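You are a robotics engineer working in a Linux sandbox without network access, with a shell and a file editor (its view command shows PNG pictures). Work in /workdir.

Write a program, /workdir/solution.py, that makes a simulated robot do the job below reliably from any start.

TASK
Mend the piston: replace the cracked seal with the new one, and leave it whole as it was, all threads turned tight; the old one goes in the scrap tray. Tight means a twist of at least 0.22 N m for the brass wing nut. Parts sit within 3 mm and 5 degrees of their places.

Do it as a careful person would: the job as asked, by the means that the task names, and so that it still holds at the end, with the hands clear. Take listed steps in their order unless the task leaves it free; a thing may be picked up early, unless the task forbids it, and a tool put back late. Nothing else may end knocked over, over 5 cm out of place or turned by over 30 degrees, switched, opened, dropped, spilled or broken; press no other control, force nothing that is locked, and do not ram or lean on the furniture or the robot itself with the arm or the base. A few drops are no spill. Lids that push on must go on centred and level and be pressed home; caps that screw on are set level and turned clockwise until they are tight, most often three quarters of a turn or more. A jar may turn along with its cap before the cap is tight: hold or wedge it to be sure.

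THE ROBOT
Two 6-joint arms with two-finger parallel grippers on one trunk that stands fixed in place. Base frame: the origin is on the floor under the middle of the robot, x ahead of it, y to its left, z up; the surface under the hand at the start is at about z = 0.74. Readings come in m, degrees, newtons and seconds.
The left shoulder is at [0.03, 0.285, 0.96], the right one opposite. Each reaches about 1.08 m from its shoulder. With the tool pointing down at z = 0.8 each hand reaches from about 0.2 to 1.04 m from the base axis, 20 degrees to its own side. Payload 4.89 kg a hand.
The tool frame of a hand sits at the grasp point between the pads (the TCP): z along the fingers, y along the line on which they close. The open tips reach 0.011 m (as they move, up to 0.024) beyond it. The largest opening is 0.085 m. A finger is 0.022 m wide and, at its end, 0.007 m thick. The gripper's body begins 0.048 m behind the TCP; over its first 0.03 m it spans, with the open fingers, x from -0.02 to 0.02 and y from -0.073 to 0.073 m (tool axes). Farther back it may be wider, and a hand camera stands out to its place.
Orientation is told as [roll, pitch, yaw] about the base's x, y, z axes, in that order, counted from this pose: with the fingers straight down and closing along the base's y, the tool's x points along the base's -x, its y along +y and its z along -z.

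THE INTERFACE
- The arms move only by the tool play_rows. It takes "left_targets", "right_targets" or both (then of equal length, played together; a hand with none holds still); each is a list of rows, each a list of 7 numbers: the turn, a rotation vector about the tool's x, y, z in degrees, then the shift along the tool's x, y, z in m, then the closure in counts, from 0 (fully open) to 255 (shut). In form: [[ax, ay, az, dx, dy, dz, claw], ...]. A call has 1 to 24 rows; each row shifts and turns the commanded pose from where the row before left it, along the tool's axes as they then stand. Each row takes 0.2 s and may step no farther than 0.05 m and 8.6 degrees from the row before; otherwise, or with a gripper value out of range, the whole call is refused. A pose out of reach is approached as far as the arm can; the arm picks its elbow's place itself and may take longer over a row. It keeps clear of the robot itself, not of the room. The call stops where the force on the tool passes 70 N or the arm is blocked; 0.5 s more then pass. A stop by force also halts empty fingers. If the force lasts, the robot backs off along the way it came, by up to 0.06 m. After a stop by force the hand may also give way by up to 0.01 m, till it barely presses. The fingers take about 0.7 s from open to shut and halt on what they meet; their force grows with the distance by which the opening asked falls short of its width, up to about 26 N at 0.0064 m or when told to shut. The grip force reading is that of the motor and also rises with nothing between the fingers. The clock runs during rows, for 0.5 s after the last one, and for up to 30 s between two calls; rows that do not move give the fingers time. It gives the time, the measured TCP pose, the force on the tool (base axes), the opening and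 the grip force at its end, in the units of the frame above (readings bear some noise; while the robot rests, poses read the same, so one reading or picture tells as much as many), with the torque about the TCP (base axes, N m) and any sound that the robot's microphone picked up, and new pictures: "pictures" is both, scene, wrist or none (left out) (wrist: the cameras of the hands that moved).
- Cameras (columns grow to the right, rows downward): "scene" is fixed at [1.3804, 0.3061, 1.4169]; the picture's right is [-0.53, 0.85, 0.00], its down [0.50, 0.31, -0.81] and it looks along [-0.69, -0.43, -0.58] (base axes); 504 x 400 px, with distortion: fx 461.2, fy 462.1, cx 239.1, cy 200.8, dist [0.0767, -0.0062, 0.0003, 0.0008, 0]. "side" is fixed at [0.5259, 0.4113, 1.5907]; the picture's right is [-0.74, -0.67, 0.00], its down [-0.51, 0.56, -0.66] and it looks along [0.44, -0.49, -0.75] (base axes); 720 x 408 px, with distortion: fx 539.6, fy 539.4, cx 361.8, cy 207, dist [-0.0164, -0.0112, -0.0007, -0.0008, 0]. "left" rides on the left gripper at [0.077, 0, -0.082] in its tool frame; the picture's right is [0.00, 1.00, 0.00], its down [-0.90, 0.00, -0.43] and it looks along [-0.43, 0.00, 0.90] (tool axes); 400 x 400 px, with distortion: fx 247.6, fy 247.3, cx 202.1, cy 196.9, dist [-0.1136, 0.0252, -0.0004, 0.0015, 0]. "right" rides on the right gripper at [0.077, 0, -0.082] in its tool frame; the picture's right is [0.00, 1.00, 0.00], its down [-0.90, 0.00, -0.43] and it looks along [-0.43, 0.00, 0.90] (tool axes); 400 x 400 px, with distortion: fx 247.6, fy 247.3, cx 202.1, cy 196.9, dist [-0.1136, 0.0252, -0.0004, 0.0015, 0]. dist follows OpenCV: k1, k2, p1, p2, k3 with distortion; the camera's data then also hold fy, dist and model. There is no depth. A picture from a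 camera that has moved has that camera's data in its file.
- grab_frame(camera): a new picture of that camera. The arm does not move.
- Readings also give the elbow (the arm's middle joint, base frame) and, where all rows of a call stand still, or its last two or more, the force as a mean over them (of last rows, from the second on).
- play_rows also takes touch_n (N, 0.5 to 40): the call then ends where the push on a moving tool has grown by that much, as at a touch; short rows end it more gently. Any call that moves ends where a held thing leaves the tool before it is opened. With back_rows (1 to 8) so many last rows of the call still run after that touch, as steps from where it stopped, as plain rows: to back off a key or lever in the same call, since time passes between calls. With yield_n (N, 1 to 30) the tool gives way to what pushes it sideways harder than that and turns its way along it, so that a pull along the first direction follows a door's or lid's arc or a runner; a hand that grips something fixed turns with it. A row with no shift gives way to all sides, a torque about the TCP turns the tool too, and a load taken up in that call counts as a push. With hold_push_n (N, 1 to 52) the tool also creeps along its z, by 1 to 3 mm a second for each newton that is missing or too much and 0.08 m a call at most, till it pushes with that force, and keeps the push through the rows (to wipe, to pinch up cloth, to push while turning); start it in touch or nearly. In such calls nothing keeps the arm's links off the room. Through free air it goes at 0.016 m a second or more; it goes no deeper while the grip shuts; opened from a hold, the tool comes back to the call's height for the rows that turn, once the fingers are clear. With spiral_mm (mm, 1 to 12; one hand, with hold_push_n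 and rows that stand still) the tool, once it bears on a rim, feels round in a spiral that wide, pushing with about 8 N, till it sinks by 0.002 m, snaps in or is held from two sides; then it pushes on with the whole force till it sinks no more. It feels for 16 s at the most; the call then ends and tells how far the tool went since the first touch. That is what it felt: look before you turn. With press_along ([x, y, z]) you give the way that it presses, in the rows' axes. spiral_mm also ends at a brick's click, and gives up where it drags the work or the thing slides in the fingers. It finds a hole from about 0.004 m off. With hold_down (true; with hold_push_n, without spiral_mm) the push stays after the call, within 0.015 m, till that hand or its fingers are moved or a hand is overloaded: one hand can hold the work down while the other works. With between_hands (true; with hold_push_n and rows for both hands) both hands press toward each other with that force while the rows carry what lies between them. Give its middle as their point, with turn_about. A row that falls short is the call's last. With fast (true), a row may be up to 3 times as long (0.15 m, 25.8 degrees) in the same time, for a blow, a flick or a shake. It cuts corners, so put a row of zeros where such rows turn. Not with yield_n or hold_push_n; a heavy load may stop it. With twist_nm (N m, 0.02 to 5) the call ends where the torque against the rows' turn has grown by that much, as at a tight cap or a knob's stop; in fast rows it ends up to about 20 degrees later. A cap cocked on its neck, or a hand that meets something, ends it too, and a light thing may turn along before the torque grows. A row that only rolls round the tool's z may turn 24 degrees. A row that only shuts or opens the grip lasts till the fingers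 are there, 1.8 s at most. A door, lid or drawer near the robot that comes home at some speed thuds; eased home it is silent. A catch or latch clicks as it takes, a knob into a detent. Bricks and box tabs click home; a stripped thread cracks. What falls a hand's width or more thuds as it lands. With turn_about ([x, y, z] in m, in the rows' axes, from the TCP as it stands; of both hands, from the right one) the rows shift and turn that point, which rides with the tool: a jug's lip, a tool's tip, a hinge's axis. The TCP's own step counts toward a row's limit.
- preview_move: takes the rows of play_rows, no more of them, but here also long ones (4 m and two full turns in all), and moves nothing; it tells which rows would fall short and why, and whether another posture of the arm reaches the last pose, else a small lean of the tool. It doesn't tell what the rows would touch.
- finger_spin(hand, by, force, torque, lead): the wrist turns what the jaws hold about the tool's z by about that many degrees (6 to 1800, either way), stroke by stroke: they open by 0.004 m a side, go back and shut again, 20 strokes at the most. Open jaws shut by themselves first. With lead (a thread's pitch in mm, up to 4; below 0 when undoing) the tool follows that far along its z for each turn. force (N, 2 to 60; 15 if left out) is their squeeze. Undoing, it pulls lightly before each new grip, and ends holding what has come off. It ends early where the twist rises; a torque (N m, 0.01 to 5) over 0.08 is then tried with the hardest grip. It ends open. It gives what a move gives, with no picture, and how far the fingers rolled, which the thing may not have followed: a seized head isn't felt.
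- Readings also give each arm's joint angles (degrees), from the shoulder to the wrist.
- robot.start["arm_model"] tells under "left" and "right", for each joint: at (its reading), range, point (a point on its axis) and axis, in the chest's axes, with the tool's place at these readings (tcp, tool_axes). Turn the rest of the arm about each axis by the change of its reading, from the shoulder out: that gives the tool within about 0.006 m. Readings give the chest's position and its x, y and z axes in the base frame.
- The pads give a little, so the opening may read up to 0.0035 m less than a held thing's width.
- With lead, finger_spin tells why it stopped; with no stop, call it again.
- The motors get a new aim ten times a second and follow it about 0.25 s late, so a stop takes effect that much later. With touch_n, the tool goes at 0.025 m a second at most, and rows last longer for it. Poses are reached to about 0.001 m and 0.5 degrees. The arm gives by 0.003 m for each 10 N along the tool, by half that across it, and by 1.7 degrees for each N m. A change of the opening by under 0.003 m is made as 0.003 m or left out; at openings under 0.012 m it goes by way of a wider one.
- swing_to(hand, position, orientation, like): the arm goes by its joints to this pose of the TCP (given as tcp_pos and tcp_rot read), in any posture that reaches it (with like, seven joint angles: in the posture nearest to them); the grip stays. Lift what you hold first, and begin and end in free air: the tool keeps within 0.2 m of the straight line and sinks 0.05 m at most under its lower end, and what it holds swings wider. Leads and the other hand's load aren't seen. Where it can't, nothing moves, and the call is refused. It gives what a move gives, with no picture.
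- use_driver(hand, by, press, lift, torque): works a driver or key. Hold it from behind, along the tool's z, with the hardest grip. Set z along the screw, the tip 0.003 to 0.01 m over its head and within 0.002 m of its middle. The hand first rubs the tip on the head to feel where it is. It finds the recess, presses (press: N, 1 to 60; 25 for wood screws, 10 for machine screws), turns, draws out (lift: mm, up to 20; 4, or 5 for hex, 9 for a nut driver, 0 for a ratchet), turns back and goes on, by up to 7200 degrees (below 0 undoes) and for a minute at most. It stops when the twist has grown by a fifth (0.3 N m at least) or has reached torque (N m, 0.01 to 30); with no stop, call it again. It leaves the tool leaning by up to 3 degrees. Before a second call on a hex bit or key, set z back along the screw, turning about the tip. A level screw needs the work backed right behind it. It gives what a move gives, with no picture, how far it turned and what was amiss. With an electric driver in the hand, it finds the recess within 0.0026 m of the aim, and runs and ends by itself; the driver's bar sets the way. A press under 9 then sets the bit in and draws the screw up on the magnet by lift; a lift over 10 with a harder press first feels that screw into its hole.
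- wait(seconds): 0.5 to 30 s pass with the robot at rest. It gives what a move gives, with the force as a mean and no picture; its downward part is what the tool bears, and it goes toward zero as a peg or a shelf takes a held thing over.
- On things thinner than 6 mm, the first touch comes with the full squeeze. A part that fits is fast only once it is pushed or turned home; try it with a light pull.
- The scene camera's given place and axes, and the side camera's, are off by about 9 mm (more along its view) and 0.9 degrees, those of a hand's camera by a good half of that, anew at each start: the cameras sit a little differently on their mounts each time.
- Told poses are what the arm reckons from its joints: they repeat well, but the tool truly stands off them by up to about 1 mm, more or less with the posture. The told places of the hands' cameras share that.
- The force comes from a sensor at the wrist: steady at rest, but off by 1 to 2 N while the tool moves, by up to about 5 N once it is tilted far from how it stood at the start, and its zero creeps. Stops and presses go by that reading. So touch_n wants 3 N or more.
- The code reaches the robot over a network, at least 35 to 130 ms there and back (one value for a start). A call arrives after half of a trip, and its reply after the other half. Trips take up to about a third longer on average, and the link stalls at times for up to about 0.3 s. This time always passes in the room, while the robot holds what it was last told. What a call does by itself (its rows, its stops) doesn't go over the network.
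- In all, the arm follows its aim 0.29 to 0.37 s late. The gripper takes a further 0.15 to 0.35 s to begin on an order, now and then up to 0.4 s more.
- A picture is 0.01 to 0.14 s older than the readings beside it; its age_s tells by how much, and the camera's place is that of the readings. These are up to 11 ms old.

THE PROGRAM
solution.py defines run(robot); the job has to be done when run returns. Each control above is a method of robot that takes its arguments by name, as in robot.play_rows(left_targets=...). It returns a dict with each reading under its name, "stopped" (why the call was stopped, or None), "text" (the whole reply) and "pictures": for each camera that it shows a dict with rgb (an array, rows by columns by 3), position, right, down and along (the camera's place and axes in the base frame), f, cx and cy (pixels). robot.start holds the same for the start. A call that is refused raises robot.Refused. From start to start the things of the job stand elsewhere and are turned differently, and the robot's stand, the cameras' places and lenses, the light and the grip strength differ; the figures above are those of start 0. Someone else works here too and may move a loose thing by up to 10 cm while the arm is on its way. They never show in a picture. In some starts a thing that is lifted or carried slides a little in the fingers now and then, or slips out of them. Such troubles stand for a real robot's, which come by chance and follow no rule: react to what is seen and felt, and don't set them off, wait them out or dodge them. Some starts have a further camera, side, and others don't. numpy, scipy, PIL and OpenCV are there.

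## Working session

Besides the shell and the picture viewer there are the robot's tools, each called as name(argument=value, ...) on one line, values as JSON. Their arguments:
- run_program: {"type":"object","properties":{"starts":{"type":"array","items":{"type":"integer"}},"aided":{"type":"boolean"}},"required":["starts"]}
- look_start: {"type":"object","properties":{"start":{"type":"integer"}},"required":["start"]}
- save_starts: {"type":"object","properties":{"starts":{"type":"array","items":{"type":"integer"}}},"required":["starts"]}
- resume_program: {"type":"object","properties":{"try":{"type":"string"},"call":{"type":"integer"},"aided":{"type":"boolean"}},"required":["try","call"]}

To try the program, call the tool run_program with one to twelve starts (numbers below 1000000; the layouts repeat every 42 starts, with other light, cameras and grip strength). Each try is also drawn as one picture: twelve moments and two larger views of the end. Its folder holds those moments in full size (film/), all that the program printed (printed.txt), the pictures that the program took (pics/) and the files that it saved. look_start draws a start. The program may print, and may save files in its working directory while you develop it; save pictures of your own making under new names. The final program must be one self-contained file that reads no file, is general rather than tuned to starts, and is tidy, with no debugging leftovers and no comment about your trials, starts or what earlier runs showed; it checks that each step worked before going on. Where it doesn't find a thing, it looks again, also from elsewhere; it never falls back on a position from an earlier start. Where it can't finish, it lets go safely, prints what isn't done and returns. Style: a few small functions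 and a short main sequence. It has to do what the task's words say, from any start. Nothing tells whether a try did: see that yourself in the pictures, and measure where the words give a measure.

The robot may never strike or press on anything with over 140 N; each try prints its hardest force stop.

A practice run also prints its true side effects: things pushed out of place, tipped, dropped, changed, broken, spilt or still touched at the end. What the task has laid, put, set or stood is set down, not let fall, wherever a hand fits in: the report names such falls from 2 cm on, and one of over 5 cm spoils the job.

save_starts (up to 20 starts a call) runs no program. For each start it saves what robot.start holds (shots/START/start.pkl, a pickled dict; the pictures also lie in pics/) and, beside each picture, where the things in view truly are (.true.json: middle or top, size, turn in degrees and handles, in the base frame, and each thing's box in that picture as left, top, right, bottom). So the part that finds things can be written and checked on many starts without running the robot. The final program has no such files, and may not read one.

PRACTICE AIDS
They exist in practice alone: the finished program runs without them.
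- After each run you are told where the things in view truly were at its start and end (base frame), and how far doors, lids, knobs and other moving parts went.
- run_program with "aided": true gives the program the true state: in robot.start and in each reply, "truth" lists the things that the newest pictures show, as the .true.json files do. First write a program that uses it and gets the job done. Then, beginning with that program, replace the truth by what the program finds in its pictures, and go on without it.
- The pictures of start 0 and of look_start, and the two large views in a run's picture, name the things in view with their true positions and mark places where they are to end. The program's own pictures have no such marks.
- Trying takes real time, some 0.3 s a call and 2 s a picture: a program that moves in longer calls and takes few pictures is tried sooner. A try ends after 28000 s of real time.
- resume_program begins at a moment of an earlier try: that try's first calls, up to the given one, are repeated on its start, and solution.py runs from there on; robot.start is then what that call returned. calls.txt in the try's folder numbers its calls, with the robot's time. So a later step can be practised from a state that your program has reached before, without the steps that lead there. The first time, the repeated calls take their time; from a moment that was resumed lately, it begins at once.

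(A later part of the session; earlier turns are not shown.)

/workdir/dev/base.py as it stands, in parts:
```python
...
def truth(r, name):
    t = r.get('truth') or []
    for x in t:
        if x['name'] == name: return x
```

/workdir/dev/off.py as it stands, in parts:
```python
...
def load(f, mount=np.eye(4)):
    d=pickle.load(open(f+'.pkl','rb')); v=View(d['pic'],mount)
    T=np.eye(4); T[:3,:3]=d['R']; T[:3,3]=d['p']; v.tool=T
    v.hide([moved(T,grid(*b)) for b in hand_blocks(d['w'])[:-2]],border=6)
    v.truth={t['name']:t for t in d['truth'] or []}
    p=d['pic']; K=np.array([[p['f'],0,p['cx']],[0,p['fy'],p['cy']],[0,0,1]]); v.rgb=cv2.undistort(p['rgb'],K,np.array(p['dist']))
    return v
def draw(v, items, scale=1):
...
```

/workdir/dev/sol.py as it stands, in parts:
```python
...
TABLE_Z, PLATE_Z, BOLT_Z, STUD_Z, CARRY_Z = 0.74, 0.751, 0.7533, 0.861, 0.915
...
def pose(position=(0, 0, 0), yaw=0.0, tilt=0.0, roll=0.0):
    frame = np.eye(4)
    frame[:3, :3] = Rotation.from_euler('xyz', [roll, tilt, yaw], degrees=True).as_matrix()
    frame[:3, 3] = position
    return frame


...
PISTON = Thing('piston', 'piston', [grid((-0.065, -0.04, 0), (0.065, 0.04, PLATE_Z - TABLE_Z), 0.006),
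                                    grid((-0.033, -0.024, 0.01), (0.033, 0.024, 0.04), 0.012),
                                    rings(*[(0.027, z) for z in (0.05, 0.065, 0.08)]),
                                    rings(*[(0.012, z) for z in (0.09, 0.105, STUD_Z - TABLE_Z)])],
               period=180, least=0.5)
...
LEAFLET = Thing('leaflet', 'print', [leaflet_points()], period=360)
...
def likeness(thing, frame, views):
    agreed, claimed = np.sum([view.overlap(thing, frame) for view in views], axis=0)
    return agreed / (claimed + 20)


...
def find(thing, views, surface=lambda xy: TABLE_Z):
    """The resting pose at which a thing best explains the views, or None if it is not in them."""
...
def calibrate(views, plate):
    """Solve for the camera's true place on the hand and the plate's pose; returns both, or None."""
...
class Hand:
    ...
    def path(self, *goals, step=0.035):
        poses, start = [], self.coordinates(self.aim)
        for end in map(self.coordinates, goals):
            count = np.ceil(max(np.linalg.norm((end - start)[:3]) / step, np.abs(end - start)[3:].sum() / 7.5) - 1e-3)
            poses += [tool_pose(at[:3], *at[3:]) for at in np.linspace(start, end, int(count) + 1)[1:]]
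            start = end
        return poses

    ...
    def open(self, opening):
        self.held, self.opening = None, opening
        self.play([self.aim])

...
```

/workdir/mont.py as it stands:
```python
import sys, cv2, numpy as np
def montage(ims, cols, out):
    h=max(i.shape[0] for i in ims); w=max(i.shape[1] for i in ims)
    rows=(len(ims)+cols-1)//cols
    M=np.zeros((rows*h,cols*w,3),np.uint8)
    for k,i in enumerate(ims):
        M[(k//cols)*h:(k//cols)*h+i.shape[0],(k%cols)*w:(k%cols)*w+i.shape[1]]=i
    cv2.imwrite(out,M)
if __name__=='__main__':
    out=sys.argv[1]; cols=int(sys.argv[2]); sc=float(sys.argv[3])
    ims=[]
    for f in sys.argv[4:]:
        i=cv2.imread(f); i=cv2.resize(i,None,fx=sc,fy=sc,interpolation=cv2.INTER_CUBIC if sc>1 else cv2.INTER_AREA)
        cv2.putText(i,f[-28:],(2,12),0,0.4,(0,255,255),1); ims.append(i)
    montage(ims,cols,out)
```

```bash
cd /workdir && cat > dev/lk.py <<'EOF'
import sys; sys.path[:0]=['.','dev']
from off import *
def lk(run,n,mount=None):
    f=glob.glob(f'runs/{run}/look{n:03d}.pkl')[0][:-4]
    d=pickle.load(open(f+'.pkl','rb'))
    return load(f,d['mount'] if mount is None else mount)
def tl(v):
    L=v.truth['piston leaflet']; return pose((*L['centre'][:2],TABLE_Z),L['yaw']-180)
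if __name__=='__main__':
    ims=[]
    for run,mn in (('012_start4',6),('012_start28',None)):
        V=[lk(run,n) for n in range(1,6)]; pl=find(PISTON,V[:1]); m,pl=calibrate(V,pl); L=tl(V[3])
        for v in (V[0],V[3],V[4]):
            ims+=[draw(v,[(LEAFLET,L)]),cv2.cvtColor((v.masks['print']*127+v.masks['steel']*127).astype(np.uint8),cv2.COLOR_GRAY2BGR)]; print(likeness(LEAFLET,L,[v]))
    montage(ims,6,'v/off.png')
EOF
python3 dev/lk.py
```

```text
0.9861361621472899
0.8988001637119531
0.8410290332321939
0.9842191298516221
0.5056447192211884
0.5343368713810956
```

View /workdir/v/off.png

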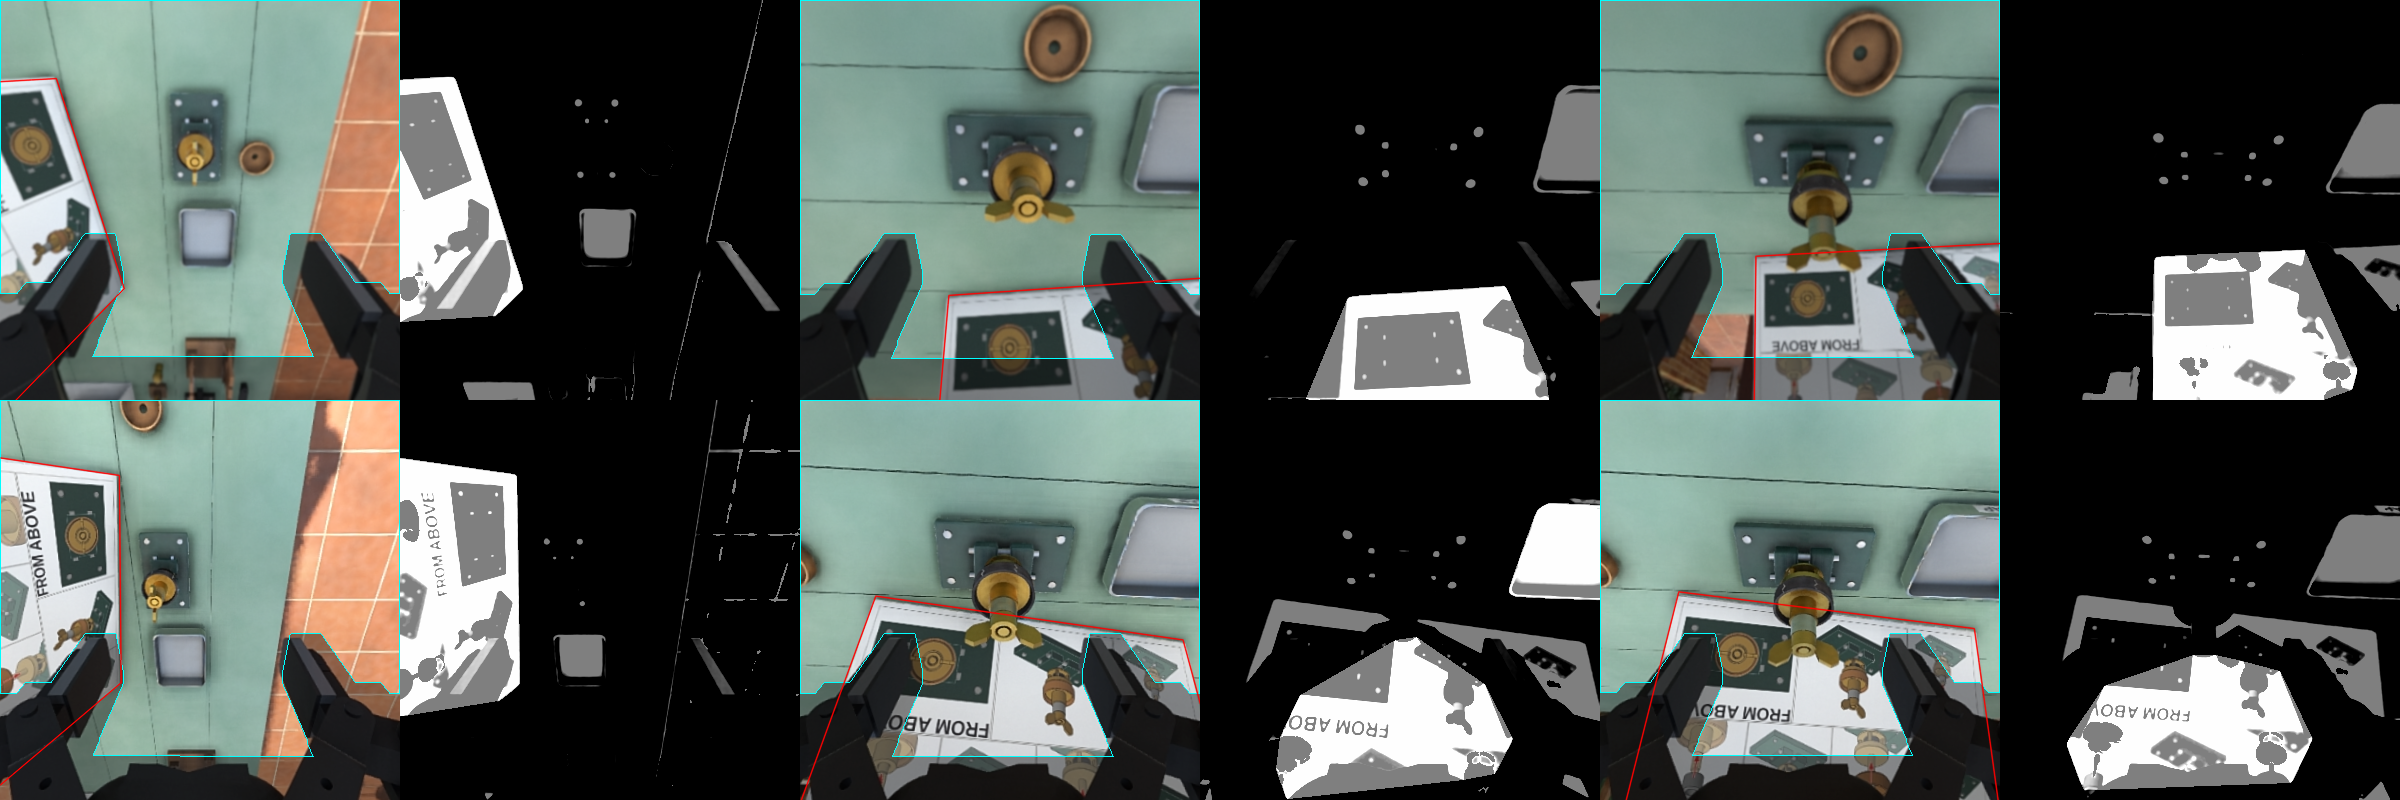

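```bash
cd /workdir; sed -n 1,420p dev/sol.py
```

```text
"""Mend the pump piston: swap its cracked seal for the new one and screw it together again.

One hand does the work, guided by its own camera, which it first calibrates on the bolts of the
piston's plate. Lengths are in m, angles in degrees, and poses are 4 x 4 matrices in the base frame.
"""
from copy import copy
from dataclasses import dataclass
from functools import cached_property
from itertools import product

import cv2
import numpy as np
from scipy.optimize import least_squares
from scipy.spatial.transform import Rotation

TABLE_Z, PLATE_Z, BOLT_Z, STUD_Z, CARRY_Z = 0.74, 0.751, 0.7533, 0.861, 0.915
THREAD_Z, PITCH = 0.859, 0.0015  # the nut's underside where it meets the thread; rise per turn
TIGHT = 0.34  # N m, with a margin over the 0.22 asked for
TIGHTENING = 17  # the turn from snug to tight
FULLY_OPEN, NUT_CLEARANCE, LETTING_GO = 0.085, 0.066, 0.009
TILTS = (0, -10, 10, -20, 20, -25, -30, 30, -35, 35, -40)  # about the closing axis; below 0 the camera is low
STEEP_TILTS = (40, 50, 60, 65, 70)
ARM_RADIUS = 0.05
TRIES, MOST_STROKES = 8, 30


class Failure(Exception):
    """The job cannot go on."""


class Slipped(Exception):
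    """The held part has left the fingers."""


# ---------------------------------------------------------------------------------------- geometry

def pose(position=(0, 0, 0), yaw=0.0, tilt=0.0, roll=0.0):
    frame = np.eye(4)
    frame[:3, :3] = Rotation.from_euler('xyz', [roll, tilt, yaw], degrees=True).as_matrix()
    frame[:3, 3] = position
    return frame


def tool_pose(position, yaw, tilt=0.0, roll=0.0):
    return pose(position, yaw, tilt, roll) @ np.diag([-1.0, 1.0, -1.0, 1.0])


def moved(frame, points):
    return np.asarray(points) @ frame[:3, :3].T + frame[:3, 3]


def raised(frame, height):
    return pose((0, 0, height)) @ frame


def yaw_of(frame):
    return np.degrees(np.arctan2(-frame[0, 1], frame[1, 1]))


def wrap(angle, period=360):
    return (angle + period / 2) % period - period / 2


def grid(low, high, step=np.inf):
    """Points that fill a box; without a step, its corners."""
    axes = [np.unique(np.linspace(a, b, 2 + int(abs(b - a) / step))) for a, b in zip(low, high)]
    return np.array(list(product(*axes)))


def rings(*circles):
    """Points on level circles about the z axis, each given as (radius, height)."""
    angles = np.radians(np.arange(0, 360, 10))
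    return np.vstack([np.c_[r * np.cos(angles), r * np.sin(angles), np.full(36, z)] for r, z in circles])


# ------------------------------------------------------------------------------------------ things

@dataclass(eq=False)
class Thing:
    """A rigid shape with its origin in the middle of its underside."""
    name: str
    colour: str
    pieces: list  # convex sets of points
    period: int = 0  # the turn after which it looks the same when upright; 0 if it is round
    rests: tuple = (0,)  # the rolls about its x axis at which it can lie
    bore: tuple = ()  # heights of the lower and upper mouth of its hole
    normals: np.ndarray = None  # given for mirror-like steel, which shows only where it faces the sky
    seat: float = 0.0  # height of its underside on the piston
    grip: float = 0.002  # height of the fingertips on it when it is upright
    waist: float = 0.0  # height at which it is gripped when it is not
    least: float = 0.6  # the likeness from which it counts as found

    @cached_property
    def points(self):
        return np.vstack(self.pieces)

    @cached_property
    def size(self):
        return np.ptp(self.points, axis=0).max()

    def resting(self, x, y, yaw, roll, surface):
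        frame = pose(yaw=yaw, roll=roll)
        points = moved(frame, self.points)
        middle = moved(frame, (0, 0, self.points[:, 2].max() / 2))
        frame[:3, 3] = x - middle[0], y - middle[1], surface - points[:, 2].min(initial=0)
        return frame


def seal(name, colour):
    return Thing(name, colour, [rings((0.025, 0), (0.027, 0.018))], rests=(0, 83, 180), bore=(0, 0.004),
                 seat=0.802, waist=0.009)


def wing(side):
    outline = [(9.6, 2.8), (21.9, 8.5), (26, 16.5), (26, 21.6), (21, 24.5), (12.6, 19), (10, 13.8)]
    return np.array([(side * r, y, z) for r, z in outline for y in (-2, 2)]) / 1000


def leaflet_points():
    """The front of the leaning board and the two ends of its stand."""
    slices = [(z, -0.0965 + 0.21 * z, 0.0965 - 0.51 * z) for z in np.linspace(0, 0.265, 25)]
    return np.vstack([grid((-0.21, front, z), (0.21, front, z), 0.012) for z, _, front in slices]
                     + [grid((x, back, z), (x, front, z), 0.02) for z, back, front in slices for x in (-0.21, 0.21)])


def rim_points():
    points = grid((-0.064, -0.049, 0.028), (0.064, 0.049, 0.028), 0.005)
    return points[(abs(points[:, 0]) > 0.063) | (abs(points[:, 1]) > 0.048)]


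OLD_SEAL, NEW_SEAL = seal('cracked seal', 'black'), seal('new seal', 'brown')
FOLLOWER = Thing('follower', 'brass', [rings((0.023, 0), (0.023, 0.005)), rings((0.012, 0.005), (0.012, 0.028))],
                 rests=(0, 115, 180), bore=(0, 0.028), seat=0.806, grip=0.015, waist=0.004, least=0.72)
SPACER = Thing('spacer', 'steel', [rings((0.0105, 0), (0.0105, 0.016), (0.0105, 0.016))], rests=(0, 90),
               bore=(0, 0.016), normals=rings((1, 0), (1, 0), (0, 1)), seat=0.834, waist=0.008)
NUT = Thing('wing nut', 'brass', [rings((0.01, 0), (0.01, 0.012)), wing(1), wing(-1)], period=180,
            rests=(0, 90, 122), bore=(0, 0.012), seat=0.85, waist=0.019)
PISTON = Thing('piston', 'piston', [grid((-0.065, -0.04, 0), (0.065, 0.04, PLATE_Z - TABLE_Z), 0.006),
                                    grid((-0.033, -0.024, 0.01), (0.033, 0.024, 0.04), 0.012),
                                    rings(*[(0.027, z) for z in (0.05, 0.065, 0.08)]),
                                    rings(*[(0.012, z) for z in (0.09, 0.105, STUD_Z - TABLE_Z)])],
               period=180, least=0.5)
TRAY = Thing('scrap tray', 'neutral', [rim_points()], period=180)
LEAFLET = Thing('leaflet', 'print', [leaflet_points()], period=360)
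BOLTS = grid((-0.057, -0.027, BOLT_Z - TABLE_Z), (0.057, 0.027, BOLT_Z - TABLE_Z))


# ------------------------------------------------------------------------------------------ vision

def ramp(value, low, high):
    return np.clip((value - low) / (high - low), 0, 1)


def blobs(mask, least):
    """The patches of a mask that have at least so many pixels, largest first, as lists of pixels."""
    count, labels, stats, _ = cv2.connectedComponentsWithStats((mask > 0.5).astype(np.uint8))
    order = sorted(range(1, count), key=lambda k: -stats[k, 4])
    return [np.argwhere(labels == k)[:, ::-1] for k in order if stats[k, 4] >= least]


def paint(canvas, pixels, value):
    """Fill the convex hull of the pixels."""
    if len(pixels) > 2:
        hull = cv2.convexHull(np.round(np.clip(pixels, -3000, 3000) * 16).astype(np.int32))
        cv2.fillConvexPoly(canvas, hull, value, shift=4)
    return canvas


def colour_masks(rgb):
    """How much each pixel belongs to each colour, judged against the green of the table."""
    rgb = cv2.GaussianBlur(rgb.astype(np.float32), (0, 0), 0.7)
    r, g, b = rgb.transpose(2, 0, 1)
    green = (2 * g > 1.07 * (r + b)) & (g > r) & (g > 40)
    r, g, b = (rgb / np.median(rgb[green] if green.any() else rgb[g >= 0] + 1, axis=0)).transpose(2, 0, 1)
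    light = (r + g + b) / 3
    warm, yellow = (r - g) / (light + 0.1), (g - b) / (light + 0.1)
    neutral = ramp(warm - yellow, 0.1, 0.2) * (yellow < 0.06) * (warm < 0.4)
    masks = {'table': (abs(warm) < 0.1) * (abs(yellow) < 0.15) * (light > 0.35),
             'brass': ramp(yellow, 0.15, 0.3) * (yellow > 0.6 * warm) * ramp(light, 0.2, 0.35),
             'brown': ramp(warm, 0.2, 0.35) * (yellow < 0.62 * warm) * (yellow > 0.1 * warm),
             'black': ramp(light, 0.5, 0.38) * ramp(warm - yellow, 0.02, 0.1) * (yellow < 0.06),
             'steel': neutral * ramp(light, 0.6, 0.8),
             'neutral': neutral}
    masks['print'] = np.zeros(g.shape, np.float32)
    for sheet in blobs(masks['steel'], 6000):
        paint(masks['print'], sheet, 1)
    masks['piston'] = np.maximum(ramp(light, 0.7, 0.55), masks['brass']) * (1 - masks['print'])
    return {name: mask.astype(np.float32) for name, mask in masks.items()}


class View:
    """An undistorted picture of a hand's camera, sorted into colours."""

    def __init__(self, picture, mount):
        self.focal = np.array([picture['f'], picture.get('fy', picture['f'])])
        self.centre = np.array([picture['cx'], picture['cy']])
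        lens = np.vstack([np.c_[np.diag(self.focal), self.centre], (0, 0, 1)])
        self.masks = colour_masks(cv2.undistort(picture['rgb'], lens, np.array(picture.get('dist', [0.0] * 5))))
        self.told = np.eye(4)
        self.told[:3] = np.transpose([picture[key] for key in ('right', 'down', 'along', 'position')])
        self.camera = self.told @ mount
        self.seen = np.ones_like(self.masks['table'])
        green = np.vstack(blobs(self.masks['table'], 2000) + [np.empty((0, 2), int)])
        self.table = paint(np.zeros_like(self.seen), green, 1)

    def project(self, points):
        """Pixels of those points that lie in front of the camera."""
        local = (points - self.camera[:3, 3]) @ self.camera[:3, :3]
        local = local[local[:, 2] > 0.01]
        return local[:, :2] / local[:, 2:] * self.focal + self.centre

    def on_level(self, pixels, height):
        """Where the rays through these pixels meet a level plane."""
        pixels = np.atleast_2d(pixels)
        rays = np.c_[(pixels - self.centre) / self.focal, np.ones(len(pixels))] @ self.camera[:3, :3].T
        return self.camera[:3, 3] + rays * (height - self.camera[2, 3]) / np.minimum(rays[:, 2:], -0.1)

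    def hide(self, pieces, border=3):
        """Leave out the pixels that these convex pieces cover."""
        cover = np.zeros_like(self.seen)
        for piece in pieces:
            paint(cover, self.project(piece), 1)
        self.seen = self.seen * (1 - cv2.dilate(cover, np.ones((2 * border + 1,) * 2)))

    def outline(self, thing, frame):
        """The pixels of a thing's pieces and of the visible mouth of its hole."""
        toward = self.camera[:3, 3] - frame[:3, 3]
        toward /= np.linalg.norm(toward)
        pieces = thing.pieces
        if thing.normals is not None:
            normals = thing.normals @ frame[:3, :3].T
            pieces = [thing.points[2 * (normals @ toward) * np.maximum(normals[:, 2], 0) > toward[2]]]
        mouth = rings((0.0055, thing.bore[int(toward @ frame[:3, 2] > 0)])) if thing.bore else np.empty((0, 3))
        return [self.project(moved(frame, piece)) for piece in pieces], self.project(moved(frame, mouth))

    def overlap(self, thing, frame):
        """Pixels on which a thing at this pose and the picture agree, and pixels that either claims."""
        pieces, mouth = self.outline(thing, frame)
        pixels = np.vstack(pieces)
        if len(pixels) < 3:
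            return 0.0, 0.0
        border = 3 + 0.1 * np.ptp(pixels, axis=0).max()
        low, high = np.clip([pixels.min(0) - border, pixels.max(0) + border + 2], 0, self.seen.shape[::-1]).astype(int)
        if (high - low).min() < 2:
            return 0.0, 0.0
        canvas = np.zeros(2 * (high - low)[::-1], np.float32)
        for piece, value in zip(pieces + [mouth], [1] * len(pieces) + [0]):
            paint(canvas, 2 * (piece - low) + 0.5, value)
        shape = cv2.resize(canvas, None, fx=0.5, fy=0.5, interpolation=cv2.INTER_AREA)
        window = np.s_[low[1]:high[1], low[0]:high[0]]
        seen, mask = self.seen[window], self.masks[thing.colour][window]
        return float((np.minimum(shape, mask) * seen).sum()), float((np.maximum(shape, mask) * seen).sum())


def likeness(thing, frame, views):
    agreed, claimed = np.sum([view.overlap(thing, frame) for view in views], axis=0)
    return agreed / (claimed + 20)


def climb(score, start, steps):
    """Pattern search for the best score; returns it and where it is."""
    best, at, steps = score(start), np.array(start, float), np.array(steps, float)
    for _ in range(6):
        for _ in range(10):
            trials = [at + sign * step for step in np.diag(steps) if step.any() for sign in (1, -1)]
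            value, trial = max(((score(trial), trial) for trial in trials), key=lambda pair: pair[0])
            if value <= best:
                break
            best, at = value, trial
        steps /= 2
    return best, at


def guesses(thing, view, surface):
    """Rough resting places (x, y, yaw, roll, surface) of a thing, one set for each patch of its colour."""
    mask = view.masks[thing.colour] * view.seen * (1 if thing is LEAFLET else view.table)
    for patch in blobs(mask, 25)[:8]:
        x, y, _ = view.on_level(patch.mean(0), TABLE_Z + thing.points[:, 2].mean())[0]
        for roll in thing.rests:
            period = 360 if roll % 180 else thing.period
            for yaw in range(0, max(period, 1), 15):
                yield x, y, yaw, roll, surface((x, y))


def find(thing, views, surface=lambda xy: TABLE_Z):
    """The resting pose at which a thing best explains the views, or None if it is not in them."""
    def score(place):
        return likeness(thing, thing.resting(*place), views)

    ranked = sorted(guesses(thing, views[0], surface), key=score, reverse=True)
    starts = [place for roll in thing.rests for place in [p for p in ranked if p[3] == roll][:3]]
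    fits = [climb(score, place, (thing.size / 12, thing.size / 12, 10 * bool(thing.period or place[3] % 180), 0, 0))
            for place in starts]
    best, place = max(fits, key=lambda fit: fit[0], default=(0, None))
    return thing.resting(*place) if best >= thing.least else None


def bolt_pixels(view, plate, gate):
    """Pairs of a bolt's number and the middle of the bright spot that lies where it is expected."""
    mask = view.masks['steel']
    spots = [np.average(spot, axis=0, weights=mask[spot[:, 1], spot[:, 0]])
             for spot in blobs(mask * view.seen, 8) if len(spot) < 250]
    for number, expected in enumerate(view.project(moved(plate, BOLTS))):
        near = [spot for spot in spots if np.linalg.norm(spot - expected) < gate]
        if near:
            yield number, min(near, key=lambda spot: np.linalg.norm(spot - expected))


def calibrate(views, plate):
    """Solve for the camera's true place on the hand and the plate's pose; returns both, or None."""
    def unpack(values):
        mount = pose(values[:3] / 1000, *values[3:6])
        for view in views:
            view.camera = view.told @ mount
        return mount, plate @ pose((*values[6:8] / 1000, 0), values[8])

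    def errors(values):
        bolts = moved(unpack(values)[1], BOLTS)
        misses = [view.project(bolts)[number] - pixel for view, number, pixel in sightings]
        return np.concatenate(misses + [values[:3] / 30, values[3:6] / 3])

    values = np.zeros(9)
    for gate in (24, 10, 3):
        sightings = [(view, *pair) for view in views for pair in bolt_pixels(view, unpack(values)[1], gate)]
        if len(sightings) < 9:
            return None
        values = least_squares(errors, values, loss='soft_l1', f_scale=0.5).x
    return unpack(values)


# -------------------------------------------------------------------------------------------- hand

def finger_reach(opening):
    """How far the fingertips stand beyond the TCP."""
    return np.interp(opening, (0.024, 0.04, 0.054, 0.07, FULLY_OPEN), (0.0238, 0.0226, 0.0206, 0.0168, 0.011))


def hand_blocks(opening):
    """Opposite corners of boxes that hold the fingertips, the fingers, the body and the camera."""
    half, tip = opening / 2, finger_reach(opening)
    finger = [(0.011, 0.008, tip - 0.03, tip), (0.012, 0.016, tip - 0.04, tip - 0.03), (0.018, 0.03, -0.05, tip - 0.04)]
    blocks = [[(-x, side * half, back), (x, side * (half + thick), front)]
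              for x, thick, back, front in finger for side in (-1, 1)]
    blocks += [[(-0.02, -0.073, -0.08), (0.02, 0.073, -0.048)], [(-0.04, -0.065, -0.2), (0.04, 0.065, -0.08)],
               [(0.04, -0.03, -0.125), (0.105, 0.03, -0.07)]]
    return np.sort(blocks, axis=1)


class Hand:
    """One arm. It keeps the pose last commanded (aim) beside the measured one (tool)."""

    def __init__(self, robot, side):
        self.robot, self.side, self.sign = robot, side, 1 if side == 'left' else -1
        self.shoulder = np.add(robot.start['chest position'], robot.start['arm_model'][side]['point'][0])
        self.mount, self.plate = np.eye(4), None  # from the calibration: the camera's error, the plate's pose
        self.opening = FULLY_OPEN
        self.held, self.grip, self.held_width = None, None, 0.0
        self.read(robot.start)
        self.aim = self.tool
        self.parked = tool_pose(moved(pose(self.shoulder, self.heading(self.tool)), (0.33, -self.sign * 0.134, 0.17)), 0)

    def read(self, reply):
        roll, tilt, yaw = reply[self.side + '_tcp_rot']
        self.tool = tool_pose(reply[self.side + '_tcp_pos'], yaw, tilt, roll)
        self.lift, self.twist = reply[self.side + '_ft_force'][2], reply[self.side + '_moment'][2]
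        self.width, self.stopped = reply[self.side + '_gripper_width'], reply.get('stopped') or ''

    @property
    def load(self):
        """The pose of the held part."""
        return self.tool @ self.grip

    def heading(self, tool):
        """The direction of the upright plane in which the arm bends."""
        x, y, _ = moved(tool, (0, 0, -0.242)) - self.shoulder
        return np.degrees(np.arctan2(y, x) + self.sign * np.arcsin(min(0.134 / np.hypot(x, y), 1)))

    def coordinates(self, tool):
        """x, y, z, yaw and tilt, with the yaw counted the way the wrist can turn."""
        heading = self.heading(tool)
        return np.r_[tool[:3, 3], heading + wrap(yaw_of(tool) - heading), np.degrees(np.arcsin(tool[2, 0]))]

    def arm(self, tool):
        """Points along the arm from the wrist to the elbow, or None if it should not take this pose."""
        heading = self.heading(tool)
        left = np.array([-np.sin(np.radians(heading)), np.cos(np.radians(heading)), 0])
        link = np.cross(left, tool[:3, 2])
        link /= np.linalg.norm(link)
        wrist = moved(tool, (0, 0, -0.242))
        cuff = wrist + 0.1 * link + 0.134 * self.sign * left
        span = np.linalg.norm(cuff - self.shoulder)
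        if not 0.3 < span < 0.812 or tool[:3, 0] @ link < -0.97 or self.sign * heading > 5:
            return None
        out, along = (cuff - self.shoulder) / span, (span ** 2 + 0.425 ** 2 - 0.392 ** 2) / (2 * span)
        elbow = self.shoulder + along * out + np.sqrt(0.425 ** 2 - along ** 2) * np.cross(out, left)
        return np.vstack([wrist, np.linspace(wrist + 0.1 * link, cuff + 0.025 * self.sign * left, 4),
                          np.linspace(cuff, elbow, 10)[1:]])

    def reaches(self, xy):
        """Whether it can work at this place with the fingers straight down."""
        return self.arm(tool_pose((*xy, CARRY_Z), 0)) is not None

    def overhead(self, tool):
        """The pose above this one from which the hand travels."""
        x, y, z, yaw, tilt = self.coordinates(tool)
        return tool_pose((x, y, max(z, CARRY_Z)), yaw, min(tilt, 30))

    def look(self):
        view = View(self.robot.grab_frame(camera=self.side)['pictures'][self.side], self.mount)
        view.hide([moved(self.tool, grid(*block)) for block in hand_blocks(self.width)[:-2]], border=6)
        return view

    def play(self, poses, **options):
        """Go through the poses, one row each; returns whether all were played."""
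        claw = round(np.clip((FULLY_OPEN - self.opening) / 0.000334, 0, 255))
        for first in range(0, len(poses), 24):
            rows, start = [], self.aim
            for frame in poses[first:first + 24]:
                change = np.linalg.solve(self.aim, frame)
                turn = Rotation.from_matrix(change[:3, :3]).as_rotvec(degrees=True)
```

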